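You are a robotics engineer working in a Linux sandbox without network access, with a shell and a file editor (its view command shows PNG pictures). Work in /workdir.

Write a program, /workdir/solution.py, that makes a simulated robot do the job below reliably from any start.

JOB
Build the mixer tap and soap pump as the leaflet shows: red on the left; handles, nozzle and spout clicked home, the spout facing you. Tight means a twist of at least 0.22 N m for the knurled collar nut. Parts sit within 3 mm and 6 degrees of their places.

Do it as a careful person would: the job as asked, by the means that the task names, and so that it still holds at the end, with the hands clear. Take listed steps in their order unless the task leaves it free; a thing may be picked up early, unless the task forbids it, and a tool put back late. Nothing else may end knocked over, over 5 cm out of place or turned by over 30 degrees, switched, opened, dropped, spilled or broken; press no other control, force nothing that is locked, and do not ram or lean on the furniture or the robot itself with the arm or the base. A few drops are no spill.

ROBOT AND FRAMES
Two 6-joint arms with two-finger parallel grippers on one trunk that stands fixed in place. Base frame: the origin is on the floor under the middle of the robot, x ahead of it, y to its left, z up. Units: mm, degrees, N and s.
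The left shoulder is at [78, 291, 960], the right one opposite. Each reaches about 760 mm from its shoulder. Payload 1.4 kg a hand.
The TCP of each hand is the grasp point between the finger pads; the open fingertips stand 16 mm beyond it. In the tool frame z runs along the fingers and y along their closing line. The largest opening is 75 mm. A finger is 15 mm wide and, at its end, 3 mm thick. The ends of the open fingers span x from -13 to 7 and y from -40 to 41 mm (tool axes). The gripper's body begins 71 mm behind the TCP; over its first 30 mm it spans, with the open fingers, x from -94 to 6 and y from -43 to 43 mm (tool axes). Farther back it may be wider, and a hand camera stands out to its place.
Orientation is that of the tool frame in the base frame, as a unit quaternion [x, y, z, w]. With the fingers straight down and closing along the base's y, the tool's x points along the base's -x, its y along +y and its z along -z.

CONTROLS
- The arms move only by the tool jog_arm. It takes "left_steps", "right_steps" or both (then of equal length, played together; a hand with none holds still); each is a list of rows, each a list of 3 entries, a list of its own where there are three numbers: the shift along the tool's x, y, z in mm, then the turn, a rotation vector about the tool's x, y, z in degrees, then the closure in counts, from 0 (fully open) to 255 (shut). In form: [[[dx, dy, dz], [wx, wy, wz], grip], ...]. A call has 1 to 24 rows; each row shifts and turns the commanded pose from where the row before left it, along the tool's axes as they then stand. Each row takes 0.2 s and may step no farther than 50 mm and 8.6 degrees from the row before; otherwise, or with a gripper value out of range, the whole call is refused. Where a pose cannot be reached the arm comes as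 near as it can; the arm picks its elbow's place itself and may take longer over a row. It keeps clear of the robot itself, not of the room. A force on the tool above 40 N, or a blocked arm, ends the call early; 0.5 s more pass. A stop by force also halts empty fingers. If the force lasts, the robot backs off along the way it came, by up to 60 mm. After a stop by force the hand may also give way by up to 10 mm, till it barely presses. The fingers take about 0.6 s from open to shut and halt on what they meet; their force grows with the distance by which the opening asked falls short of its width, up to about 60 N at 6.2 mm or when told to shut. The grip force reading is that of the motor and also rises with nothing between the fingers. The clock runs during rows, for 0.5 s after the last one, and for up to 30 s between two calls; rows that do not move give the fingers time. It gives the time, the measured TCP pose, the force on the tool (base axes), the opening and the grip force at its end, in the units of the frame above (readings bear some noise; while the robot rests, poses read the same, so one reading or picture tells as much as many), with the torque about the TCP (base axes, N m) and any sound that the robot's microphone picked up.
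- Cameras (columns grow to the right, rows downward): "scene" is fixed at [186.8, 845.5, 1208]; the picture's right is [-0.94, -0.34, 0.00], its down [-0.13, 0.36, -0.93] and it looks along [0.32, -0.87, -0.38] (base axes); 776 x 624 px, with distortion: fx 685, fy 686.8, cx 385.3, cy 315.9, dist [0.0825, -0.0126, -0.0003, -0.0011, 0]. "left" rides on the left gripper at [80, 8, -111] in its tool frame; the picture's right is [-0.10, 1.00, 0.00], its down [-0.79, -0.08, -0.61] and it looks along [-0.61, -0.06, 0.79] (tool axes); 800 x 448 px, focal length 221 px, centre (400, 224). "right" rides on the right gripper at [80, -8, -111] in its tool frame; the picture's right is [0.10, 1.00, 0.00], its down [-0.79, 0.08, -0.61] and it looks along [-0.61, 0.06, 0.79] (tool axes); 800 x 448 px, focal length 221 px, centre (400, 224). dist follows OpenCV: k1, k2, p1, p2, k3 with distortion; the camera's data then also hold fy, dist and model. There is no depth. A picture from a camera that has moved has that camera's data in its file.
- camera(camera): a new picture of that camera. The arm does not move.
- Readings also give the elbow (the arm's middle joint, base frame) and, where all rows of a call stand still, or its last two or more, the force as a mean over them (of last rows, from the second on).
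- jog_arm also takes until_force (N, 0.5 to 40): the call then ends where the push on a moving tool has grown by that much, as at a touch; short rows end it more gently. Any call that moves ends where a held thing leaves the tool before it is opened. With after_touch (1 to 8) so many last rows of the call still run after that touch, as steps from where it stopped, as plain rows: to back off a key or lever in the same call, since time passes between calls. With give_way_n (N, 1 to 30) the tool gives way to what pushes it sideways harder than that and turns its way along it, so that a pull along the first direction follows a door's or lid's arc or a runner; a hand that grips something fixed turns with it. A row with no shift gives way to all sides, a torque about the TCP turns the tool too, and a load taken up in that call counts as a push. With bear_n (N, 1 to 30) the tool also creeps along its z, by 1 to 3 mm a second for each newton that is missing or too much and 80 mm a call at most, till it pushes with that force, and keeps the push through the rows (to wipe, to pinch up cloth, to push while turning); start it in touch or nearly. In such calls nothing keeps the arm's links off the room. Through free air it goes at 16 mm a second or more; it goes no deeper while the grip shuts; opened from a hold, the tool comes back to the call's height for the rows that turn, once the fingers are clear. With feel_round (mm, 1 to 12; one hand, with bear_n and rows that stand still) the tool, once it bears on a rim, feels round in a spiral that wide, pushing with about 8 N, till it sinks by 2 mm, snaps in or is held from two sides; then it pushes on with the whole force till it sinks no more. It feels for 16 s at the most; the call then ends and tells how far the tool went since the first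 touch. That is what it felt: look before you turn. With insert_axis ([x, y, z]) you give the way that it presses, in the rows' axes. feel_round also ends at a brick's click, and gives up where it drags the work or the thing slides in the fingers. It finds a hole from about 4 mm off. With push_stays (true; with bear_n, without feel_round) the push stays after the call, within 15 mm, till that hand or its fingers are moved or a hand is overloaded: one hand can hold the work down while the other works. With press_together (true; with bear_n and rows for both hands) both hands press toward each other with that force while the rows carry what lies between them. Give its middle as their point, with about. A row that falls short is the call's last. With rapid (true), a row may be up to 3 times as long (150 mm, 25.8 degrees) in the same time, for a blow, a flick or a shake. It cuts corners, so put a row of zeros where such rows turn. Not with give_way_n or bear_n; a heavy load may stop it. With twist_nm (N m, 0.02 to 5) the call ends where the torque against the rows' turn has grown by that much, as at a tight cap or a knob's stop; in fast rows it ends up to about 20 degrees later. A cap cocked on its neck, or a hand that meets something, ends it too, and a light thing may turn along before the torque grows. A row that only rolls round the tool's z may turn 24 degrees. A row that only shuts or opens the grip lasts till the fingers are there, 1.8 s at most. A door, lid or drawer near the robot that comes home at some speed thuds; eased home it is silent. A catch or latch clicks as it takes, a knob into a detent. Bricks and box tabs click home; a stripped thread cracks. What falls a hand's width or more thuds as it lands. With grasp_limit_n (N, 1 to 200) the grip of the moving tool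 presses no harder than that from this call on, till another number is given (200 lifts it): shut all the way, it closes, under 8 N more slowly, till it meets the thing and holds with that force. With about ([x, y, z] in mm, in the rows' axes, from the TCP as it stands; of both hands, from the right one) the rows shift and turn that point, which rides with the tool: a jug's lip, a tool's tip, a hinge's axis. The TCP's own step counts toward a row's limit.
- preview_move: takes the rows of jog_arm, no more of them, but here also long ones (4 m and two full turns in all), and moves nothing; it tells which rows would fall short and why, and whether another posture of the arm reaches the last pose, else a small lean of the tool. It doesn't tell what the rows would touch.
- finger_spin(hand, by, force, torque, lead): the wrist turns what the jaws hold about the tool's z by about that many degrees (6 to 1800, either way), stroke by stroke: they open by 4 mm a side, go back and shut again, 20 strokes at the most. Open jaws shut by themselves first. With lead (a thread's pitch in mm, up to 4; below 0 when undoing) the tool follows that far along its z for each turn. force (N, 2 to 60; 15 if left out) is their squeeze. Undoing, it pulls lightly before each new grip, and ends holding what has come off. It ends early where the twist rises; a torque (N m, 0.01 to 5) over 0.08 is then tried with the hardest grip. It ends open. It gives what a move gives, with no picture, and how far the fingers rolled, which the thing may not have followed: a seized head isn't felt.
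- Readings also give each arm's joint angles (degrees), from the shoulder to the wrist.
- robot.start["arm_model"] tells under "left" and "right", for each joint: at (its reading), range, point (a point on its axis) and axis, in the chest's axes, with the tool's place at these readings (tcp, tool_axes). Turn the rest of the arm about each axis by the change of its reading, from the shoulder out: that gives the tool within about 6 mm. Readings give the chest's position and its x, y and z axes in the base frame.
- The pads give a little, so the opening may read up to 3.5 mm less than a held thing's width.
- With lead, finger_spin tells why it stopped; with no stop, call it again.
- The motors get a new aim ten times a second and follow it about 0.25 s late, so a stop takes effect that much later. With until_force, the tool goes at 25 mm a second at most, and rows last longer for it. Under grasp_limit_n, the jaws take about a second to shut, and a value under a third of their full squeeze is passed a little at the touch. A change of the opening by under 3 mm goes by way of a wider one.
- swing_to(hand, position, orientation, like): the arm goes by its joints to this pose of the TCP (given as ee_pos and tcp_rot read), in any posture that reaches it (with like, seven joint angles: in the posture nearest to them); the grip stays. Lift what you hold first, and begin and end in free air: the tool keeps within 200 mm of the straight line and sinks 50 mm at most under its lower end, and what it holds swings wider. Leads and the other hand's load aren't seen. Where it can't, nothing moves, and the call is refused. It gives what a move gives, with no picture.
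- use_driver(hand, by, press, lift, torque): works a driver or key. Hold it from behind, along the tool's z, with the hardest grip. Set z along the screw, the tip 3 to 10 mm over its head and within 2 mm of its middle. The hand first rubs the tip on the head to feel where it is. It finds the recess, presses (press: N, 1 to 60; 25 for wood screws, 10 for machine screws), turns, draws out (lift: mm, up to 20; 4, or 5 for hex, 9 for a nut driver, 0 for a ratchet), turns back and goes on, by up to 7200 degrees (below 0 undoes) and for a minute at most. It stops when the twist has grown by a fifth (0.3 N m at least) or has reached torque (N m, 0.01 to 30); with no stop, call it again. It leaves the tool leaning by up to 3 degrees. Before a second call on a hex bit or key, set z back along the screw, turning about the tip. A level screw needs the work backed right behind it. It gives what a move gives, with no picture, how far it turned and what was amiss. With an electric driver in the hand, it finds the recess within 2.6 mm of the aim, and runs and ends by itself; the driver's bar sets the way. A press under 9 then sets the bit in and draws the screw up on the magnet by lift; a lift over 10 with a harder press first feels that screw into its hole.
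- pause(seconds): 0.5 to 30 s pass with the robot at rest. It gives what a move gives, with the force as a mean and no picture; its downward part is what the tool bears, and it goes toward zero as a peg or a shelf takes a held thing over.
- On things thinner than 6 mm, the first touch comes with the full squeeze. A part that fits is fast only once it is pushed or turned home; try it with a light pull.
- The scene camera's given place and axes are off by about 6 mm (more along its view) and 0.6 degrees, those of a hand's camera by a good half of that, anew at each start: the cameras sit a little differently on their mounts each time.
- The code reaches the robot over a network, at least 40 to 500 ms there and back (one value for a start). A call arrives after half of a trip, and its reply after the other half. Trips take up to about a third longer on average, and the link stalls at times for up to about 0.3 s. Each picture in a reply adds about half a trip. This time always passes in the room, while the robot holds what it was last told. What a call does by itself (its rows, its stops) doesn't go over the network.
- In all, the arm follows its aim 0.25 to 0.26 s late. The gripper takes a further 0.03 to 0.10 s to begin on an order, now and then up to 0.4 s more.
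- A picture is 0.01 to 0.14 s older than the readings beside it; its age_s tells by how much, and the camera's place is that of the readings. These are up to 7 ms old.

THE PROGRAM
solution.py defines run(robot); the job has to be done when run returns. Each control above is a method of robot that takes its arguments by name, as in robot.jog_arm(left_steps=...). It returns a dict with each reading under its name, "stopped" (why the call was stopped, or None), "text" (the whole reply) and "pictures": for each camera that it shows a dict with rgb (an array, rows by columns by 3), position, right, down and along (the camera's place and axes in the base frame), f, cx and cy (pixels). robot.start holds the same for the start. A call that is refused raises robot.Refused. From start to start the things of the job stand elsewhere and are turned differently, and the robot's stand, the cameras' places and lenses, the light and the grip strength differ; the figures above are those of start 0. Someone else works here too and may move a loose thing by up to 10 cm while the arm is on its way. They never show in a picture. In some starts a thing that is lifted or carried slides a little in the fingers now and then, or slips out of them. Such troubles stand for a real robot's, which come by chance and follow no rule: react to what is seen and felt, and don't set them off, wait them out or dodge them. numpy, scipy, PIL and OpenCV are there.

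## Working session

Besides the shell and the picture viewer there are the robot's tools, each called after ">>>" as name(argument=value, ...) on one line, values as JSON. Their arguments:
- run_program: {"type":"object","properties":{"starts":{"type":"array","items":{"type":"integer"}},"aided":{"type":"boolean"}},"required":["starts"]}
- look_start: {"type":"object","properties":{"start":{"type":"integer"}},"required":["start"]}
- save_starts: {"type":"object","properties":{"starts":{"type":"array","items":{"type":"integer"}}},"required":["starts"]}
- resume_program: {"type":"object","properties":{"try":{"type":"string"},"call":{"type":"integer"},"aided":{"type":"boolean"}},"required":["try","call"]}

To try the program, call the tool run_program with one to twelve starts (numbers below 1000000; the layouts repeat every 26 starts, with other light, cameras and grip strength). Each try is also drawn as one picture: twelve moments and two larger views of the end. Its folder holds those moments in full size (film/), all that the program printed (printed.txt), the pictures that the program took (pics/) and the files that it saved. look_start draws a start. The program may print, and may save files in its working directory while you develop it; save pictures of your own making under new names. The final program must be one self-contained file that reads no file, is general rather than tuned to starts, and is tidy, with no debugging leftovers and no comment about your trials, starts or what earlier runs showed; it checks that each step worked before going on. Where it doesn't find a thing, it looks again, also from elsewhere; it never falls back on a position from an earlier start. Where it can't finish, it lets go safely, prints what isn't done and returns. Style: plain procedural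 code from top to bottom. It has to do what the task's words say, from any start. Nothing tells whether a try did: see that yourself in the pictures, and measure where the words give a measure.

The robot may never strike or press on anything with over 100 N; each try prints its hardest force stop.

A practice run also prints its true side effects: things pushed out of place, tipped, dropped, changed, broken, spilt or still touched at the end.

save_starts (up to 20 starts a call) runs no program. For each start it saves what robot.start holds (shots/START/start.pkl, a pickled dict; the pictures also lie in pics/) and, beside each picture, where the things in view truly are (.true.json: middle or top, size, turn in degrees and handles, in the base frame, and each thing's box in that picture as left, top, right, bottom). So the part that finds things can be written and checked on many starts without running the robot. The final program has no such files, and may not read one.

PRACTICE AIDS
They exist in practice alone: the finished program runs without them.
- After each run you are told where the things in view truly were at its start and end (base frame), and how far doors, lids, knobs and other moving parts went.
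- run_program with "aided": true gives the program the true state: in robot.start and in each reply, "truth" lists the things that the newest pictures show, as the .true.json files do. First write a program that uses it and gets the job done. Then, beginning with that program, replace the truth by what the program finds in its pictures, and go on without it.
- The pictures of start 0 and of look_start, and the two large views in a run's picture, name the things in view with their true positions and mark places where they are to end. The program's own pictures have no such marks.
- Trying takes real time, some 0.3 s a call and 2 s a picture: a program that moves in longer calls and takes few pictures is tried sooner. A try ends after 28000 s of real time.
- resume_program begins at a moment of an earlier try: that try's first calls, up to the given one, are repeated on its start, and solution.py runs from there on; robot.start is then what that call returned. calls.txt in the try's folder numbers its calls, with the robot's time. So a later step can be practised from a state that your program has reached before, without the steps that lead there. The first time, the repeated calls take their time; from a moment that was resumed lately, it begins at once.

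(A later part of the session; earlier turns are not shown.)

```bash
cd /workdir/dev; cat src/c_vision.py src/d_motion.py src/e_calibrate.py src/dbg.py
```

```text
# ---------------------------------------------------------------- pictures

FOCAL, MIDDLE, SIZE = 221.1, np.array([399.5, 223.5]), np.array([800, 448])


def camera_pose(picture):
    u, _, v = np.linalg.svd(np.array([picture['right'], picture['down'], picture['along']], float).T)
    return pose(picture['position'], u @ v)


def project(camera, points):
    q = (points - camera[:3, 3]) @ camera[:3, :3]
    return q[..., :2] / np.maximum(q[..., 2:], 1) * FOCAL + MIDDLE


def pixel(image, uv):
    k = np.clip(np.round(uv), 0, SIZE - 1).astype(int)
    return image[k[..., 1], k[..., 0]]


def stencil(camera, clouds, margin=0):
    """A mask of the clouds' convex outlines, widened by a margin of pixels."""
    mask = np.zeros(SIZE[::-1], np.uint8)
    for cloud in clouds:
        if np.max((cloud - camera[:3, 3]) @ camera[:3, 2]) > 20:
            cv2.fillConvexPoly(mask, cv2.convexHull(np.round(project(camera, cloud)).astype(np.int32)), 1)
    return cv2.dilate(mask, np.ones((2 * margin + 1,) * 2)) > 0


def silhouette(camera, *clouds):
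    """A mask of the clouds and of the picture's border."""
    return stencil(camera, clouds, 2) | np.pad(np.zeros(SIZE[::-1] - 8, bool), 4, constant_values=True)


def make_view(hand, picture, width):
    """A hand camera's picture with the camera's pose and with masks of the gripper's body and the whole hand."""
    arm = STATE[hand]
    joints = inverse(inv(arm['stand']) @ camera_pose(picture) @ inv(arm['given_mount']))
    rgb = cv2.GaussianBlur(np.asarray(picture['rgb'], np.float32), (0, 0), 0.6)
    red, green, blue = rgb.transpose(2, 0, 1)
    return dict(hand=hand, joints=joints, width=width, rgb=rgb, camera=true_pose(hand, joints) @ arm['mount'], other_arm=[],
                tones=np.dstack([(red + green + blue) / 3, 2 * (red - green), 1.5 * (blue - green)]),
                body=silhouette(arm['mount'], BODY),
                mask=silhouette(arm['mount'], BODY, *finger_clouds(1, width), *finger_clouds(-1, width)))


def masked(view, mask):
    return dict({key: view[key] for key in view if isinstance(key, str)}, mask=mask)


def edge_maps(view, blur):
    """For eight directions, how clearly an edge runs across that direction at each pixel."""
    if ('maps', blur) not in view:
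        smooth = cv2.GaussianBlur(view['tones'], (0, 0), 0.8)
        gx, gy = cv2.Sobel(smooth, -1, 1, 0) / 8, cv2.Sobel(smooth, -1, 0, 1) / 8
        xx, yy, xy = np.sum(gx * gx, 2), np.sum(gy * gy, 2), np.sum(gx * gy, 2)
        c, s = [cv2.GaussianBlur(m / (xx + yy + 9) * ~view['mask'], (0, 0), blur) for m in (xx - yy, 2 * xy)]
        view['maps', blur] = np.dstack([c * np.cos(a) + s * np.sin(a) for a in np.arange(8) * np.pi / 4])
    return view['maps', blur]


def edge_samples(view, s, cover, spacing):
    """The points of a shape's outline that a view shows, with their pixels and the edges' normals there."""
    eye = view['camera'][:3, 3]
    points, directions = outline(s, eye, spacing)
    uv = project(view['camera'], points)
    run = project(view['camera'], points + 0.5 * directions) - uv
    keep = ~pixel(view['mask'], uv) & ((points - eye) @ view['camera'][:3, 2] > 20)
    keep[keep] = ~hidden(points[keep], eye, joined(s, cover))
    return points[keep], uv[keep], unit(run[keep, ::-1] * [-1, 1])


def sweep(view, s, motions, blur, spacing=3.0, cover=shape()):
    """How well the shape's outline matches the picture after each of many rigid motions."""
    points, _, normals = edge_samples(view, s, cover, spacing)
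    if len(points) < 5:
        return np.zeros(len(motions))
    way = np.round(np.arctan2(normals[:, 1], normals[:, 0]) * 8 / np.pi).astype(int) % 8
    maps, scores = edge_maps(view, blur), []
    for chunk in np.array_split(inv(view['camera']) @ motions, len(motions) // 2000 + 1):
        q = points @ chunk[:, :3, :3].transpose(0, 2, 1) + chunk[:, None, :3, 3]
        k = np.clip(np.round(q[..., :2] / np.maximum(q[..., 2:], 1) * FOCAL + MIDDLE), 0, SIZE - 1).astype(int)
        scores.append(maps[k[..., 1], k[..., 0], way].mean(1))
    return np.concatenate(scores)


def match(view, s, cover=shape()):
    """How well the shape's outline lies on the picture's edges: about 0 by chance, 1 at best."""
    return sweep(view, s, np.eye(4)[None], 0.5, 2.0, cover)[0]


def motions_in(frame, sixes):
    """Rigid motions from rows of three turns and three shifts in a frame."""
    motions = np.tile(np.eye(4), (len(sixes), 1, 1))
    motions[:, :3, :3], motions[:, :3, 3] = turn(sixes[:, :3]), sixes[:, 3:]
    return frame @ motions @ inv(frame)


def edges_near(view, uv, normals, window):
    """Offsets and weights of the picture's edges along each normal."""
    steps = np.arange(-window - 1, window + 1.01, 0.5)
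    beside = np.array([-1.2, 0, 1.2])[:, None] * normals[:, None, None, ::-1] * [-1, 1]
    at = (uv[:, None, None] + steps[:, None, None] * normals[:, None, None] + beside).astype(np.float32)
    at = at.reshape(len(uv), -1, 2)
    tones = cv2.remap(view['tones'], at[..., 0], at[..., 1], cv2.INTER_LINEAR, borderMode=cv2.BORDER_REPLICATE)
    tones = tones.reshape(len(uv), len(steps), 3, 3).mean(2)
    change = np.linalg.norm(tones[:, 2:] - tones[:, :-2], axis=2)
    a, b, c = change[:, :-2], change[:, 1:-1], change[:, 2:]
    peak = (b > a) & (b >= c) & (b > 2.5)
    return steps[2:-2] + 0.25 * (a - c) / np.minimum(a - 2 * b + c, -1e-6) * peak, peak * b / (b + 8)


def refine(views, model, T, frame, spread, windows=(4, 2.5, 2), cover=shape(), spacing=2.0, expected=None):
    """Fits a model's pose to the edges in the views.

    The pose may leave the expected one by about spread (three turns and three shifts in frame).
    Gives the pose, the share of the outline that was found, and the fit's information matrix.
    """
    expected = T if expected is None else expected
    prior = np.diag(0.6 / np.square(np.array(spread, float)))
    for window in windows:
        found, s = [], placed(model, T)
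        for view in views:
            points, uv, normals = edge_samples(view, s, cover, spacing)
            if len(points):
                q = apply(inv(view['camera']), points)
                slope = FOCAL * np.c_[normals / q[:, 2:], -np.sum(normals * q[:, :2], 1) / q[:, 2] ** 2]
                slope = slope @ view['camera'][:3, :3].T @ frame[:3, :3]
                found.append((np.c_[np.radians(np.cross(apply(inv(frame), points), slope)), slope],
                              *edges_near(view, uv, normals, window)))
        if sum(len(f[0]) for f in found) < 12:
            return T, 0.0, prior
        jacobian, offsets, weights = [np.vstack(rows) for rows in zip(*found)]
        so_far, step = gap(np.eye(4), inv(frame) @ T @ inv(expected) @ frame), np.zeros(6)
        for sigma in np.geomspace(window / 2, max(0.6, window / 5), 8):
            misses = offsets - (jacobian @ step)[:, None]
            shares = weights * np.exp(-0.5 * (misses / sigma) ** 2)
            shares /= shares.sum(1, keepdims=True) + 0.15
            information = (jacobian * shares.sum(1, keepdims=True)).T @ jacobian + prior
            step += np.linalg.solve(information, jacobian.T @ np.sum(shares * misses, 1) - prior @ (so_far + step))
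        T = frame @ nudge(step) @ inv(frame) @ T
    return T, shares.sum(1).mean(), information


# ---------------------------------------------------------------- moving and looking

def read_pose(reply, hand):
    return pose(reply[hand + '_ee_pos'], Rotation.from_quat(reply[hand + '_tcp_rot']).as_matrix())


def as_true(hand, T):
    return true_pose(hand, inverse(inv(STATE[hand]['stand']) @ T))


def tool(hand):
    """Where the tool is now."""
    return as_true(hand, read_pose(STATE['reply'], hand))


def opening(hand):
    return STATE['reply'][hand + '_gripper_width']


def closure(width):
    return int(round(np.clip(255 * (1 - width / 75), 0, 255)))


def between(A, B, mm, degrees):
    """Poses on the straight way from A to B, at most so far apart."""
    rest = gap(A, B)
    count = int(np.ceil(max(np.linalg.norm(rest[3:]) / mm, np.linalg.norm(rest[:3]) / degrees, 1e-6)))
    return [A @ nudge(rest * (i + 1) / count) for i in range(count)]


def jog(hand, poses, grip=None, still=0, **options):
    """Plays one row for each pose, then some rows that stand still. Gives the last reply."""
    arm = STATE[hand]
    arm['grip'] = arm['grip'] if grip is None else grip
    rows = []
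    for T in poses:
        T = arm['stand'] @ forward(joints_for(hand, T))
        for T in between(arm['command'], T, 48, 8.4):
            step = gap(arm['command'], T)
            rows.append([step[3:].tolist(), step[:3].tolist(), arm['grip']])
            arm['command'] = T
    rows += [[[0, 0, 0], [0, 0, 0], arm['grip']]] * still
    for first in range(0, len(rows), 24):
        STATE['reply'] = STATE['robot'].jog_arm(**{hand + '_steps': rows[first:first + 24]}, **options)
        note(hand, options)  #D
        STATE['sounds'] += re.findall('snap|pop|crack', STATE['reply']['text'])
        if STATE['reply']['stopped'] or 'out of reach' in STATE['reply']['text']:
            arm['command'] = read_pose(STATE['reply'], hand)
            break
    return STATE['reply']


def move(hand, *targets, mm=35, degrees=7, **options):
    """Goes in straight lines through the targets, slowing down before the last."""
    poses = [as_true(hand, STATE[hand]['command'])]
    for target in targets:
        poses += between(poses[-1], target, mm, degrees)
    if len(poses) > 2:
        poses.insert(-1, poses[-2] @ nudge(0.7 * gap(poses[-2], poses[-1])))
    return jog(hand, poses[1:], **options)


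def commanded(hand):
    return as_true(hand, STATE[hand]['command'])


def settle(hand, T, rise=10):
    """Comes down to a pose with every joint arriving from the same side, so that friction and play repeat."""
    start = true_pose(hand, joints_for(hand, shifted(T, Z * rise)) + [0.6, 0, 0, 0, -1, 1])
    way = between(commanded(hand), start, 15, 5)
    return jog(hand, way + [start, shifted(T, Z * 0.6 * rise), shifted(T, Z * 0.2 * rise), T], still=2)


def look(hand):
    picture = STATE['robot'].camera(camera=hand)['pictures'][hand]
    view = dict(make_view(hand, picture, opening(hand)), other_arm=clouds_of(arm_shape(OTHER[hand])))
    keep(view, picture)  #D
    return view


# ---------------------------------------------------------------- calibration

# How far the six joint readings, the arm's foot and the tool's frame may be off.
ERROR_SPREAD = np.array([1, 2, 2, 4, 3, 3, 3, 3, 6, 60, 60, 60, 0.4, 0.4, 0.4, 1, 1, 1.0])
PLAY = np.array([0.12, 0.12, 0.12, 0.6, 0.6, 0.6])


def set_up(robot):
    STATE.clear()
    STATE.update(robot=robot, reply=robot.start, built=[], loose=[], sounds=[], hint=np.zeros(3), grips={},
                 chance=np.random.default_rng(0))
    for hand, side in SIDE.items():
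        stand = pose(np.array(robot.start['chest position']) + [60, 300 * side, 0])
        axes = dict(right=[-0.0973 * side, 0.9952, 0], down=[-0.7871, -0.0771 * side, -0.612],
                    along=[-0.6091, -0.0594 * side, 0.7909], position=[80.28, 7.8 * side, -110.55])
        STATE[hand] = dict(stand=stand, foot=stand, errors=np.zeros(18), sightings=[], grip=0, load=None,
                           given_mount=camera_pose(axes), mount=camera_pose(axes), command=read_pose(robot.start, hand))


def find_mount(hand, views):
    """Finds where the hand's camera really sits from the fingers' outline in its pictures."""
    arm = STATE[hand]
    given, bare = arm['given_mount'], silhouette(np.eye(4))
    views = [dict(tones=view['tones'], camera=given, mask=bare) for view in views]
    fingers, span = finger_shape(hand, 75), np.arange(-15, 15.1, 1.2)
    motions = motions_in(np.eye(4), grid([0], [0], [0], span, span[4:-4], span))
    start = motions[np.argmax(sum(sweep(view, fingers, motions, 1.5) for view in views))]
    T, score, _ = refine(views, fingers, start, given, [0.5] * 3 + [6] * 3, (4, 3, 2, 2), expected=np.eye(4))
    say('mount', hand, gap(given, inv(T) @ given), round(score, 2))  #D
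    if score < 0.55:
        raise Unfinished(f'the {hand} camera does not show its fingers')
    arm['mount'] = inv(T) @ given


def assembly():
    return joined(TAP, *map(body_of, STATE['built']))


def sight_tap(view, cover=shape(), rough=False):
    """Corrects a view's camera pose by the tap's outline and keeps it as a sighting. Tells if that worked."""
    tap, T, windows, spread = assembly(), np.eye(4), (5, 3, 2, 2), [1.5] * 3 + [5] * 3
    if rough:
        span = np.arange(-7, 7.1)
        motions = motions_in(view['camera'], grid(span, span, span, [0], [0], [0]))
        T, windows, spread = motions[np.argmax(sweep(view, tap, motions, 2, 8))], (10, 7, 5, 3, 2, 2), [6] * 3 + [20] * 3
    T, _, information = refine([view], tap, T, view['camera'], spread, windows, cover, 3.0)
    score = match(dict(view, camera=inv(T) @ view['camera']), tap, cover)
    say('   tap', view['hand'], gap(view['camera'], inv(T) @ view['camera']), round(score, 2))  #D
    if score < 0.35:
        return False
    view['camera'] = inv(T) @ view['camera']
    doubt = 4 * np.linalg.inv(information) + np.diag(PLAY ** 2)
    STATE[view['hand']]['sightings'].append((view['joints'], view['camera'], np.linalg.inv(np.linalg.cholesky(doubt))))
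    return True


def fit_errors(hand):
    """Fits the errors of the arm's readings to all its sightings of the tap."""
    arm = STATE[hand]

    def misses(errors):
        return np.concatenate([weight @ gap(camera, true_pose(hand, joints, errors) @ arm['mount'])
                               for joints, camera, weight in arm['sightings']] + [errors / ERROR_SPREAD])

    arm['errors'] = least_squares(misses, arm['errors'], loss='soft_l1', f_scale=2, x_scale=ERROR_SPREAD,
                                  max_nfev=12).x


def search_tap(view):
    """The tap's pose in a view whose camera pose is in the robot's base frame, or None."""
    found = []
    edge_maps(view, 3)
    for x, y, z in grid([480, 600], [-140, 0, 140], [775, 800, 825]):
        middle, span = pose((x, y, z)), np.arange(-72, 73, 6)
        motions = motions_in(middle, grid([0], [0], np.arange(-16, 17, 4), span, span, [0]))
        seen = dict(view, camera=inv(middle) @ view['camera'])
        scores = sweep(seen, TAP, inv(middle) @ motions @ middle, 3, 12)
        found.append((scores.max(), motions[scores.argmax()] @ middle))
    best, best_score = None, 0.4
    edge_maps(view, 0.5)
    for _, T in sorted(found, key=lambda f: -f[0])[:6]:
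        seen = dict(view, camera=inv(T) @ view['camera'])
        fix = refine([seen], TAP, np.eye(4), np.eye(4), [5] * 3 + [25] * 3, (12, 9, 7, 5, 4, 3, 2, 2), spacing=3.0)[0]
        seen['camera'] = inv(T @ fix) @ view['camera']
        score = match(seen, TAP) * np.all(np.abs(project(seen['camera'], grid([0], [-200, 110], [0])) - MIDDLE) < MIDDLE)
        say(round(score, 2), end=' ')  #D
        if score > best_score:
            best, best_score = T @ fix, score
    say('search', view['hand'], None if best is None else gap(np.eye(4), best), round(best_score, 2))  #D
    return best


def home(hand):
    return STATE[hand]['foot'] @ pose((190, 70 * SIDE[hand], 50), aim(20 * SIDE[hand], 15))


def calibrate(hand):
    """Finds the tap, then looks at it from several postures to learn the errors of the arm's readings. Gives the views."""
    arm, side = STATE[hand], SIDE[hand]
    for x, y, z, heading in ((400, 100, 1030, -15), (400, 0, 1030, 0), (380, 220, 1040, -35), (430, -80, 1030, -15)):
        move(hand, pose((x, y * side, z), aim(heading * side, 25)), grip=0, still=2)
        view = look(hand)
        tap = search_tap(view)
        if tap is not None:
            break
    else:
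        raise Unfinished('the tap was not found')
    seen_from = inv(tap) @ view['camera']
    arm['foot'] = inv(pose(tap[:3, 3], turn(Z * heading_of(tap[:3, 0])))) @ arm['stand']
    view['camera'], views = seen_from, [view]
    sight_tap(view)
    fit_errors(hand)
    for x, y, z, heading, tilt, lean in CALIBRATION_POSES:
        T = pose((x, y * side, z), aim(heading * side, tilt) @ turn(X * lean * side))
        if reachable(hand, T):
            move(hand, T, still=2)
            views.append(look(hand))
            if sight_tap(views[-1], rough=len(arm['sightings']) < 4):
                fit_errors(hand)
    if len(arm['sightings']) < 5:
        raise Unfinished(f'the {hand} camera lost sight of the tap')
    find_mount(hand, views[::2])
    fit_errors(hand)
    say('errors', hand, arm['errors'])  #D
    move(hand, shifted(commanded(hand), Z * 70 - X * 110))
    move(hand, home(hand))
    return [dict(masked(view, silhouette(arm['mount'], BODY, *finger_clouds(1, 75), *finger_clouds(-1, 75))),
                 camera=true_pose(hand, view['joints']) @ arm['mount']) for view in views]


CALIBRATION_POSES = ((-70, 70, 170, -15, 35, 0), (-40, 0, 150, 15, 40, 0), (-40, 140, 160, -70, 30, 0),
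                     (-130, 60, 140, -10, 10, 0), (-150, 200, 130, -45, 25, 15), (-10, 260, 200, -65, 45, -15),
                     (-150, -60, 170, 25, 30, -10), (-30, 75, 130, -25, 35, 0))


def note(hand, options):  #D
    r = STATE['reply']; STATE['calls'] = STATE.get('calls', 0) + 1  #D
    STATE.setdefault('log', []).append(dict({k: v for k, v in r.items() if k != 'pictures'}, hand=hand, options=options, true=tool(hand), command=STATE[hand]['command'], call=STATE['calls']))  #D
    T = tool(hand); extra = [l for l in r['text'].split('\n') if not l.startswith(('time_s', 'left_', 'right_', 'chest', 'truth', 'left joints', 'right joints'))]  #D
    say(' ', STATE['calls'], hand[0], r['time_s'], T[:3, 3].round(1), 'h%.0f t%.1f' % (heading_of(T[:3, 1]) - 90, np.degrees(np.arccos(-T[2, 2]))), 'lag', gap(STATE[hand]['command'], read_pose(r, hand))[3:].round(1), 'F', r.get(hand + '_mean force', r[hand + '_force']), 'M', r[hand + '_moment'], 'w', r[hand + '_gripper_width'], r[hand + '_finger_force'], options or '', r['stopped'] or '', ' | '.join(extra)[:300])  #D
def keep(view, picture):  #D
    STATE['calls'] = STATE.get('calls', 0) + 1; view['call'] = STATE['calls']  #D
    STATE.setdefault('views', []).append(dict(call=STATE['calls'], tag=STATE.get('tag'), hand=view['hand'], joints=view['joints'], width=view['width'], camera=view['camera'], picture=dict(picture, rgb=None), png=cv2.imencode('.png', np.asarray(picture['rgb']))[1]))  #D
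def dump(name='state.pkl'):  #D
    pickle.dump({k: v for k, v in STATE.items() if k not in ('robot', 'grips') and (name == 'state.pkl' or k not in ('views', 'log'))} | {'reply': {k: v for k, v in STATE['reply'].items() if k != 'pictures'}, 'start_truth': STATE['robot'].start.get('truth')}, open(name, 'wb'))  #D
def say(*a, **k):  #D
    if 'robot' in STATE and hasattr(STATE['robot'], 'jog_arm'):  #D
        with open('log.txt', 'a') as f: print(*a, **k, file=f)  #D
    else: print(*a, **k)  #D
def resume(robot, path):  #D
    STATE.clear(); STATE.update(pickle.load(open(path, 'rb'))); STATE.update(robot=robot, views=[], log=[], grips={})  #D
def mark(name):  #D
    dump('mark_%s.pkl' % name); say('MARK', name, STATE.get('calls'))  #D
```

```bash
cd /workdir/dev; cat src/f_plan.py src/g_find.py
```

```text
# ---------------------------------------------------------------- keeping clear

# The table, the deck's legs and the leaflet on its stand.
TABLE_TOP = box((-300, -900, -200), (700, 900, TABLE))
FURNITURE = joined(*[box((-60, y - 20, TABLE), (60, y + 20, -25)) for y in (96, -115)],
                   *[box((-82, y - 12, TABLE), (82, y + 12, TABLE + 5)) for y in (96, -115)],
                   *[box((151, y - 20, TABLE), (315, y + 20, 0)) for y in (149, -199)], box((139, -239, 0), (335, 189, 15)),
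                   placed(box((0, -235, 0), (12, 185, 310)), pose((140, 0, 15), turn(Y * 31))))


def arm_shape(hand):
    """The room that a hand, its camera and its forearm take up now."""
    T, spread = tool(hand), opening(hand) / 2
    elbow = apply(STATE[hand]['foot'] @ inv(STATE[hand]['stand']), STATE['reply'][hand + '_elbow'])
    fingers, body, wrist, stalk, camera = apply(T, [[0, 0, 18], [-44, 0, -65], [-44, 0, -250], [0, 0, -125], [110, 0, -120]])
    return joined(rod([fingers, body, wrist, elbow], [spread + 8, 68, 50, 50]), rod([stalk, camera], [20, 28]))


def things(without=None):
    return joined(FURNITURE, assembly(), *[body_of(part) for part in STATE['loose'] if part is not without])


def obstacles(hand):
    load = STATE[OTHER[hand]]['load']
    carried = [body_of(load, shifted(tool(OTHER[hand]) @ load['held'], Z * by)) for by in (0, -55) if load]
    return joined(TABLE_TOP, things(), arm_shape(OTHER[hand]), *carried)


def clearance(hand, poses, width, room, load=()):
    """How near the hand, and the points of its load, come to the shape at these poses."""
    balls, radii = hand_balls(hand, width)
    balls, radii = np.vstack([balls, *load]), np.r_[radii, np.zeros(len(load))]
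    return np.min(distances(apply_each(np.array(poses), balls).reshape(-1, 3), room) - np.tile(radii, len(poses)))


CELL, MAP_CORNER, MAP_SIZE = 8.0, np.array([-560, -760, -104]), (116, 176, 72)
CELLS = (MAP_CORNER + CELL * grid(*map(np.arange, MAP_SIZE))).reshape(*MAP_SIZE, 3)
STRIDES = np.linalg.norm(grid(*[[-1, 0, 1]] * 3), axis=1).reshape(3, 3, 3)


def distance_map(s):
    """How far each cell of the room is from the shape, as far as that matters."""
    field = np.full(MAP_SIZE, 99.0)
    for piece, cloud in pieces(s):
        low, high = np.clip((np.array([cloud.min(0) - 85, cloud.max(0) + 93]) - MAP_CORNER) // CELL, 0, MAP_SIZE)
        window = tuple(map(slice, low.astype(int), high.astype(int)))
        found = distances(CELLS[window].reshape(-1, 3), piece)
        field[window] = np.minimum(field[window], found.reshape(field[window].shape))
    return field


def cheapest_way(costs, first, last):
    """The cells on the cheapest way through a lattice of costs, or None."""
    to_go = np.full(costs.shape, np.inf)
    to_go[last] = 0
    for _ in range(sum(costs.shape) + 20):
        to_go = np.minimum(to_go, costs + ndimage.grey_erosion(to_go, structure=-STRIDES, mode='nearest'))
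    if to_go[first] == np.inf:
        return None
    way, to_go = [first], np.pad(to_go, 1, constant_values=np.inf)
    while way[-1] != last:
        around = to_go[tuple(slice(i, i + 3) for i in way[-1])] + np.where(STRIDES, STRIDES, np.inf)
        way.append(tuple(np.add(way[-1], np.unravel_index(around.argmin(), around.shape)) - 1))
    return tuple(np.transpose(way))


def travel(hand, goal, width=0, **options):
    """Goes to a pose by a way that keeps the hand clear, and its load clear and low."""
    if np.linalg.norm(gap(commanded(hand), tool(hand))[3:]) > 4:
        STATE[hand]['command'] = read_pose(STATE['reply'], hand)
    start, chord = commanded(hand), goal[:3, 3] - commanded(hand)[:3, 3]
    first, last = joints_for(hand, start), joints_for(hand, goal)
    count = int(max(np.linalg.norm(chord) / 20, np.abs(last - first).max() / 6)) + 2
    line = np.array([true_pose(hand, joints) for joints in np.linspace(first, last, count)])
    line[:, :3, 3] = np.linspace(start[:3, 3], goal[:3, 3], count)
    aside = unit(np.cross(Z, chord)) if np.hypot(*chord[:2]) > 60 else spin(Z, outward(hand, goal[:3, 3])) @ X
    offsets = grid(np.arange(-9, 10), np.arange(-10, 15)) @ [20 * aside, 20 * Z]
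    poses = (pose(offsets) @ line[:, None]).reshape(-1, 4, 4)
    good = reachable(hand, poses, elbow=28)
    good[[235, -240]] = True
    load = load_points(hand)
    balls, radii = hand_balls(hand, max(opening(hand), width), rough=True)
    balls, radii = np.vstack([balls, *load]), np.r_[radii, np.zeros(len(load))]
    points = apply_each(poses[good], balls)
    gaps = ndimage.map_coordinates(distance_map(obstacles(hand)), np.moveaxis(points - MAP_CORNER, 2, 0) / CELL,
                                   order=1, cval=99)
    spare, costs = np.zeros(len(poses)), np.full(len(poses), np.inf)
    spare[good] = (gaps - radii).min(1)
    skim = (points[..., 2] - radii).min(1) - loose_top()
    costs[good] = (np.square(np.maximum(24 - spare[good], 0) / 4) + np.maximum(12 - skim, 0) / 3
                   + (np.maximum(skim, 0) / 60 if len(load) else 0))
    way = cheapest_way(costs.reshape(count, 19, 25), (0, 9, 10), (count - 1, 9, 10))
    spare = None if way is None else spare.reshape(count, 19, 25)[way]
    say('   travel', goal[:3, 3], None if way is None else (len(spare), spare[[0, -1]].round(), spare.min().round(), poses.reshape(count, 19, 25, 4, 4)[way][:, 2, 3].max().round()))  #D
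    if way is None or spare.min() < min(0, spare[0] - 3, spare[-1] - 3):
        raise Unfinished(f'the {hand} arm has no clear way')
    way = poses.reshape(count, 19, 25, 4, 4)[way]
    way[1:-1, :3, 3] = (way[:-2, :3, 3] + 2 * way[1:-1, :3, 3] + way[2:, :3, 3]) / 4
    move(hand, *(way[1:] if len(load) else [*way[1:-1:2], goal]), mm=48, degrees=8.3, **options)
    if STATE['reply']['stopped'] or np.linalg.norm(gap(goal, commanded(hand))[3:]) > 15:
        raise Unfinished(f'the {hand} arm was stopped on its way')


def load_points(hand):
    """Points all over what a hand holds, in the tool's frame."""
    part = STATE[hand]['load']
    if part is None:
        return ()
    points = np.vstack(clouds_at(part, part['held']))
    return points[np.unique(np.round(points / 8), axis=0, return_index=True)[1]]


def loose_top():
    """The height that the parts on the table reach, wherever they may have been moved to."""
    clouds = [cloud for part in STATE['loose'] if not part['in_hole'] and part['kind'] != 'rack'
              for cloud in clouds_at(part, part['pose']) if part['pose'][2, 3] < TABLE + 30]
    return max([TABLE + 25] + [cloud[:, 2].max() for cloud in clouds])


def go_home(hand):
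    if np.linalg.norm(gap(home(hand), commanded(hand))[3:]) > 10:
        travel(hand, home(hand))


def watch(hand, point, tips):
    """Brings a hand's camera to where it best sees how far a point is from the other hand, with the tips in sight."""
    mount, room = STATE[hand]['mount'], obstacles(hand)
    ahead = turn(Z * heading_of(tool(OTHER[hand])[:3, 1])) @ -Y
    screen = joined(assembly(), arm_shape(OTHER[hand]))
    own = silhouette(mount, BODY, *finger_clouds(1, 0), *finger_clouds(-1, 0))
    landmarks = np.vstack([grid([-60, 60], np.linspace(-215, 125, 6), [0]), grid([-22, 22], [-75, 0, 75], [0, 30, 60])])
    options = []
    for around, far, climb, aside, tilt in grid(np.arange(37.5, 101, 12.5), [130, 160, 195, 235, 290, 350], [18, 28, 38],
                                                [0, 20, 35, 48], [20, 35, 50]):
        heading = heading_of(ahead) - SIDE[hand] * around
        eye = point - turn(Z * heading) @ turn(Y * climb) @ X * far
        axes = aim(heading + SIDE[hand] * aside, tilt)
        T = pose(eye - axes @ mount[:3, 3], axes)
        uv = project(T @ mount, [point, point + ahead, point + Z * 30, point - Z * 30])
        seen = np.mean(~pixel(own, project(T @ mount, landmarks)))
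        if np.all(np.abs(uv - MIDDLE) < MIDDLE - 45) and seen > 0.25:
            sharpness = abs(np.linalg.det([uv[1] - uv[0], unit(uv[2] - uv[0])]))
            whole = np.mean(~pixel(own, project(T @ mount, tips)))
            options.append((sharpness * (1 - climb / 120) * min(seen, 0.6) * (0.02 + whole ** 4), T))
    around = point + np.outer([-25, 0, 25], ahead)
    for score, T in sorted(options, key=lambda option: -option[0]):
        if (reachable(hand, T, elbow=36) and not pixel(own, project(T @ mount, around)).any()
                and not hidden(around, (T @ mount)[:3, 3], screen).any() and clearance(hand, [T], 0, room) > 30):
            say('   watch', round(score, 2), (T @ mount)[:3, 3])  #D
            return travel(hand, T, grip=255, still=2)
    raise Unfinished(f'the {hand} camera cannot get a side view')


# ---------------------------------------------------------------- finding the parts

# What parts may lie on: two corners, the height, and how much brightness counts beside colour to tell them from it.
MAT, DECK = ((-270, -555), (260, 430), TABLE, 0.0), ((-58, -213), (58, 123), 0.0, 0.3)


def cells_of(surface, step):
    (x0, y0), (x1, y1), level, _ = surface
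    xs, ys = np.arange(x0, x1 + 1, step), np.arange(y0, y1 + 1, step)
    return grid(xs, ys, [level]).reshape(len(xs), len(ys), 3)


def chroma(view):
    """How much redder and bluer than green each pixel is, and how bright, as logarithms."""
    if 'chroma' not in view:
        red, green, blue = np.log(view['rgb'] + 10).transpose(2, 0, 1)
        view['chroma'] = np.dstack([red - green, blue - green, green])
    return view['chroma']


def screened(view, surface, clouds):
    """The view with the clouds masked and with its signs: 1 where something lies on the surface, -1 where it is bare."""
    above = [cloud for cloud in clouds if cloud[:, 2].max() > surface[2] + 1]
    colours = chroma(view) * [1, 1, surface[3]]
    view = masked(view, view['mask'] | stencil(view['camera'], above + view['other_arm'], 2))
    cells = cells_of(surface, 5)
    uv = project(view['camera'], cells)
    shown = ~pixel(view['mask'], uv)
    core = shown & np.all(np.abs(cells - cells.mean((0, 1))) <= np.ptp(cells, axis=(0, 1)) * 0.38, 2)
    view['signs'] = np.zeros(SIZE[::-1], np.float32)
    if core.sum() > 30:
        odd = np.linalg.norm(colours - np.median(pixel(colours, uv[core]), 0), axis=2) / 0.27
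        bare = ndimage.binary_opening(shown & (pixel(odd, uv) < 0.4), np.ones((3, 3)))
        if bare.any():
            view['signs'] = np.clip(4 * odd - 2, -1, 1) * (stencil(view['camera'], [cells[bare]]) & ~view['mask'])
    return view


def nearness(view, points):
    """How much a view tells about each point: 1 at best, 0 where it is hidden or far."""
    far = np.linalg.norm(points - view['camera'][:3, 3], axis=-1)
    return np.minimum(1, (250 / far) ** 2) * (far < 480) * ~pixel(view['mask'], project(view['camera'], points))


def spots_on(surface, views):
    """The patches of a surface over which screened views show something, each as its cells with a margin."""
    cells = cells_of(surface, 3)
    taken = np.zeros(cells.shape[:2], bool)
    for height in (6, 13, 21):
        points, total, weight = cells + Z * height, 0, 0.1
        for view in views:
            signs, share = pixel(view['signs'], project(view['camera'], points)), nearness(view, points)
            total, weight = total + share * signs, weight + share * (signs != 0)
        taken |= total > 0.4 * weight
    labels, count = ndimage.label(ndimage.binary_dilation(ndimage.binary_opening(taken, np.ones((3, 3))), iterations=2))
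    return [cells[labels == label] for label in range(1, count + 1)]


def filling(view, part, T, shifts):
    """For each shift of the part: how well its silhouette is filled in a screened view, with bare ground round it."""
    inside = stencil(view['camera'], clouds_at(part, T))
    rim = (cv2.dilate(inside.astype(np.uint8), np.ones((9, 9))) > cv2.dilate(inside.astype(np.uint8), np.ones((3, 3))))
    middle = apply(T, part['middle'])
    offsets, score = project(view['camera'], middle + shifts) - project(view['camera'], middle), 0
    for region, sign in ((inside, 0.5), (rim, -0.5)):
        uv = cv2.findNonZero(region.astype(np.uint8))
        if uv is not None:
            uv = uv[np.arange(120) * 7919 % len(uv), 0]
            score = score + sign * pixel(view['signs'], uv + offsets[:, None]).mean(1)
    return score


def colours_of(view, part, T):
    """The chroma of the pixels that show the part."""
    return chroma(view)[stencil(view['camera'], clouds_at(part, T)) & ~view['mask']]


def note_tint(view, part):
    """Keeps the clearest sign so far of the part's colour mark: above 0 for red, below 0 for blue."""
    colours = colours_of(view, part, part['pose'])
    if len(colours) > 150:
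        red, blue = (colours[:, :2] - STATE[view['hand']]['cast']).T
        tint = np.mean((red > 0.3) & (red + blue > 0.25)) - 3 * np.mean((blue > 0.15) & (blue - red > 0.35))
        part['tint'] = max(part['tint'], tint, key=abs)


def note_cast(views):
    """Learns a camera's colour cast from the grey deck."""
    cells = grid([-45, 45], np.arange(-140, 121, 10), [0])
    greys = []
    for view in views:
        uv = project(view['camera'], cells)
        greys += list(pixel(chroma(view), uv)[~pixel(view['mask'], uv) & ~hidden(cells, view['camera'][:3, 3], TAP)])
    STATE[views[0]['hand']]['cast'] = np.median(greys, 0)[:2]


def likeness(view, part, T):
    """How much a screened view looks like the part at this pose: by outline, silhouette, underside and metal."""
    score = match(view, body_of(part, T)) + 0.5 * np.sum(filling(view, part, T, np.zeros((1, 3))))
    if T[2, 2] < -0.99:
        score += 0.3 * (match(view, placed(shape(rims=part['shape']['rims'][:1]), T)) - 0.35)
    colours = colours_of(view, part, T)
    if len(colours) and part['kind'] not in ('rack', 'spout'):
        brass = np.mean(colours[:, 0] - colours[:, 1] > 0.75)
        score -= max(0, 0.6 - 2 * brass) if part['brass'] else brass
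    return score


def best_views(views, points):
    """The three views that tell most about some points, and their shares."""
    shares = np.array([nearness(view, points).mean() for view in views])
    best = [i for i in np.argsort(-shares)[:3] if shares[i] > 0.05]
    return [views[i] for i in best], shares[best] / (shares[best].sum() + 0.08)


def identify(views, cells, kind, tumbled):
    """For each rest of a kind of part, the score and the part that best explain a spot in screened views."""
    middle, part, found = cells.mean(0), new_part(kind, None), []
    views, shares = best_views(views, cells + Z * 12)
    for axes in [axes for axes, _ in part['rests'] if views and (tumbled or axes[2, 2] > 0.999)]:
        starts = []
        for yaw in yaws_of(part, axes, 6 if kind in ('rack', 'spout') else 15):
            T = resting(part, turn(Z * yaw) @ axes, middle)
            scores = shares @ [sweep(view, body_of(part, T), pose(cells - middle), 1.3, 4.0)
                               + 0.5 * filling(view, part, T, cells - middle) for view in views]
            starts.append((scores.max(), shifted(T, cells[scores.argmax()] - middle)))
        T = max(starts, key=lambda start: start[0])[1]
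        T = refine(views, part['shape'], T, pose(apply(T, part['middle'])),
                   [0.01, 0.01, 8 if len(starts) > 1 else 0.01, 4, 4, 0.01], (3, 2.5, 2), spacing=1.5)[0]
        found.append((shares @ [likeness(view, part, T) for view in views], new_part(kind, T)))
    return found


def in_hole(views, kind, poses):
    """The score and the part that best fit the views among poses in a hole of the rack or of the tap."""
    part, cover = new_part(kind, poses[0]), joined(assembly(), *map(body_of, loose('rack')))
    top = np.vstack(clouds_at(part, poses[0]))[:, 2].max()
    views, shares = best_views(views, poses[0][:3, 3] * [1, 1, 0] + np.outer([top - 8, top], Z))
    shifts = pose(grid(*[np.arange(-3, 3.1, 1.5)] * 2, [0]))
    scores = [shares @ [sweep(view, body_of(part, T), shifts, 0.7, 3.0, cover).max() for view in views] for T in poses]
    return 1.5 * max(scores), dict(part, pose=poses[np.argmax(scores)], in_hole=True)


def loose(kind):
    return [part for part in STATE['loose'] if part['kind'] == kind]


def lacking(kind):
    """How many parts of a kind are neither built in nor known to lie somewhere."""
    return KINDS[kind]['count'] - sum(part['kind'] == kind for part in STATE['loose'] + STATE['built'])


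def forget(part, near):
    STATE['loose'] = [other for other in STATE['loose'] if other is not part]
    STATE['hint'] = near


def hunches(views, kinds, tumbled, seat):
    """What the views show where no known thing is: scores and parts, the best first."""
    clouds, found = clouds_of(things()), []
    rivals = [] if kinds == ['rack'] else {part['kind'] for part in STATE['loose'] if not part['in_hole']} - {'rack', *kinds}
    largest = 4000 if 'rack' in kinds or 'spout' in kinds and tumbled else 900
    for surface in (MAT, DECK) if tumbled else (MAT,):
        clear = [screened(view, surface, clouds) for view in views]
        for cells in spots_on(surface, clear):
            if (1500 if 'rack' in kinds else 0) < len(cells) < largest:
                wanted = sum([identify(clear, cells, kind, tumbled) for kind in kinds], [])
                if any(score > 0.33 for score, _ in wanted):
                    others = sum([identify(clear, cells, kind, False) for kind in sorted(rivals)], [])
                    found.append(max(wanted + others, key=lambda hunch: hunch[0]))
                    say('   hunch', len(cells), middle_of(found[-1][1]), *['%s/%.0f %.2f' % (p['kind'], np.degrees(np.arccos(np.clip(p['pose'][2, 2], -1, 1))), s) for s, p in sorted(wanted + others, key=lambda f: -f[0])[:3]])  #D
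    for kind in kinds:
        for rack in loose('rack') if KINDS[kind]['berth'] else ():
            yaws = yaws_of(KINDS[kind], np.eye(3), 4)
            found.append(in_hole(views, kind, rack['pose'] @ pose(KINDS[kind]['berth'], spin(Z, yaws))))
            say('   berth', kind, round(found[-1][0], 2), heading_of(found[-1][1]['pose'][:3, 0]))  #D
        if seat is not None:
            found.append(in_hole(views, kind, seat))
            say('   seat', kind, round(found[-1][0], 2), found[-1][1]['pose'][2, 3])  #D
    return sorted([hunch for hunch in found if hunch[0] > 0.33], key=lambda hunch: -hunch[0])


def look_at(point, views=()):
    """A picture of a point by the hand that gets the best sight of it, from another side than the views; or None."""
    room, options = things(), []
    earlier = np.array([-Z] + [unit(view['camera'][:3, 3] - point) for view in views if nearness(view, point) > 0.4])
    around = point + np.vstack([grid([-14, 14], [-14, 14], [0]), Z * 8])
    for hand, side in SIDE.items():
        for off, tilt, far in grid([-85, -55, -28, 0, 28, 55, 85], [0, 15, 30, 45], [180, 220, 270, 340]):
            heading = outward(hand, point) + off
            axes, sight = aim(heading, tilt), aim(heading, tilt + 14)[:, 2]
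            T = pose(point - far * sight - axes @ STATE[hand]['mount'][:3, 3], axes)
            novelty = min(np.degrees(np.arccos(min(1, np.max(earlier @ -sight)))), 30)
            if T[2, 3] > TABLE + 75 and reachable(hand, T, 36):
                options.append((novelty / 3 - far / 20 - tilt / 8 - abs(off) / 25 + side * point[1] / 80, hand, T))
    best = (-np.inf, None, None)
    for score, hand, T in sorted(options, key=lambda option: -option[0]):
        if score > best[0] and clearance(hand, [T], 75, room) > 28:
            score -= 14 * np.mean(hidden(around, (T @ STATE[hand]['mount'])[:3, 3], room))
            best = max(best, (score, hand, T), key=lambda option: option[0])
    _, hand, T = best
    if hand is None:
        return None
    go_home(OTHER[hand])
    travel(hand, T, width=75, grip=0, still=2)
    return look(hand)


def unseen_place(views, tried):
    """The place on the table or the deck round which most is left to be seen, near the last hint; or None."""
    cells = np.vstack([cells_of(surface, 30)[1:].reshape(-1, 3) for surface in (MAT, DECK)]) + Z * 12
    cells, room = cells[(cells[:, 0] < 215) & (cells[:, 1] < 400)], things()
    cells = cells[~hidden(cells, Z * 1e5, room)]
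    seen = sum(nearness(view, cells) * ~hidden(cells, view['camera'][:3, 3], room) for view in views)
    seen = seen + sum(np.linalg.norm(cells - point, axis=1) < 40 for point in tried)
    cells = cells[np.broadcast_to(seen, len(cells)) < 0.6]
    worth = 1 / (1 + np.sum((cells - STATE['hint'])[:, :2] ** 2, 1) / 100 ** 2)
    return cells[np.argmax(worth ** 0.5 * ((np.linalg.norm(cells[:, None] - cells, axis=2) < 100) @ worth))] if len(cells) else None


def search(kinds, views=(), tumbled=True, seat=None):
    """Looks round until no part of these kinds is lacking or everything has been seen. Gives the views."""
    views, tried = list(views), []
    for _ in range(40):
        kinds = [kind for kind in kinds if lacking(kind)]
        target, known = None, len(STATE['loose'])
        for score, part in hunches(views, kinds, tumbled, seat) if views and kinds else ():
            middle = middle_of(part)
            looks = sum(np.linalg.norm((point - middle)[:2]) < 45 for point in tried)
            twins = [other for other in loose(part['kind']) if np.linalg.norm(middle_of(other) - middle) < 130]
            if part['kind'] not in kinds:
                if score > 0.7 and len(twins) == 1:
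                    twins[0]['pose'] = part['pose']
            elif not lacking(part['kind']):
                continue
            elif score > ((1.0, 0.7, 0.42) if tumbled else (0.62, 0.5, 0.42))[min(looks, 2)] and (looks or not tumbled):
                STATE['loose'].append(part)
                for view in best_views(views, middle[None])[0] if part['count'] > 1 else ():
                    note_tint(view, part)
                say('FOUND', part['kind'], part['pose'][:3, 3], 'tilt %.0f yaw %.0f score %.2f tint %.2f' % (np.degrees(np.arccos(np.clip(part['pose'][2, 2], -1, 1))), heading_of(part['pose'][:3, 0]), score, part['tint']))  #D
            elif looks < 2 and target is None:
                target = middle
        if len(STATE['loose']) > known:
            continue
        target = unseen_place(views, tried) if target is None else target
        if not kinds or target is None:
            break
        say('LOOK', kinds, target)  #D
        tried.append(target)
        views += filter(None, [look_at(target, views)])
    return views


def locate(view, part, span):
    """Fits the pose of a loose part near where it is thought to be. Forgets a part that is not there."""
    T, steps, frame = part['pose'], np.arange(-span, span + 0.1), pose(middle_of(part))
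    fixed = [body_of(rack) for rack in loose('rack')] + [assembly(), FURNITURE]
    cover = joined(*fixed) if part['in_hole'] else joined(*fixed[-2:])
    yaws = np.arange(-12, 13, 3) if len(yaws_of(part, T, 15)) > 1 else [0]
    sixes = grid([0], [0], yaws, steps, steps, [0])
    scores = sweep(view, body_of(part), motions_in(frame, sixes), 1.0, 1.5, cover) - 0.002 * np.linalg.norm(sixes, axis=1)
    start = motions_in(frame, sixes[[scores.argmax()]])[0] @ T
    spread = [0.002, 0.002, 20 if len(yaws) > 1 else 0.002, 20, 20, 0.02]
    T = refine([view], part['shape'], start, frame, spread, (3, 2.5, 2, 2), cover, 1.0, expected=T)[0]
    score = match(view, body_of(part, T), cover)
    say('   locate', part['kind'], gap(frame, T @ inv(part['pose']) @ frame)[2:5], round(score, 2))  #D
    if score < 0.22:
        forget(part, frame[:3, 3])
        raise Unfinished(f"the {part['kind']} was not where it had been")
    if part['count'] > 1:
        sighted = dict(part, pose=T)
        note_tint(view, sighted)
        part['tint'] = sighted['tint']
    return T
```

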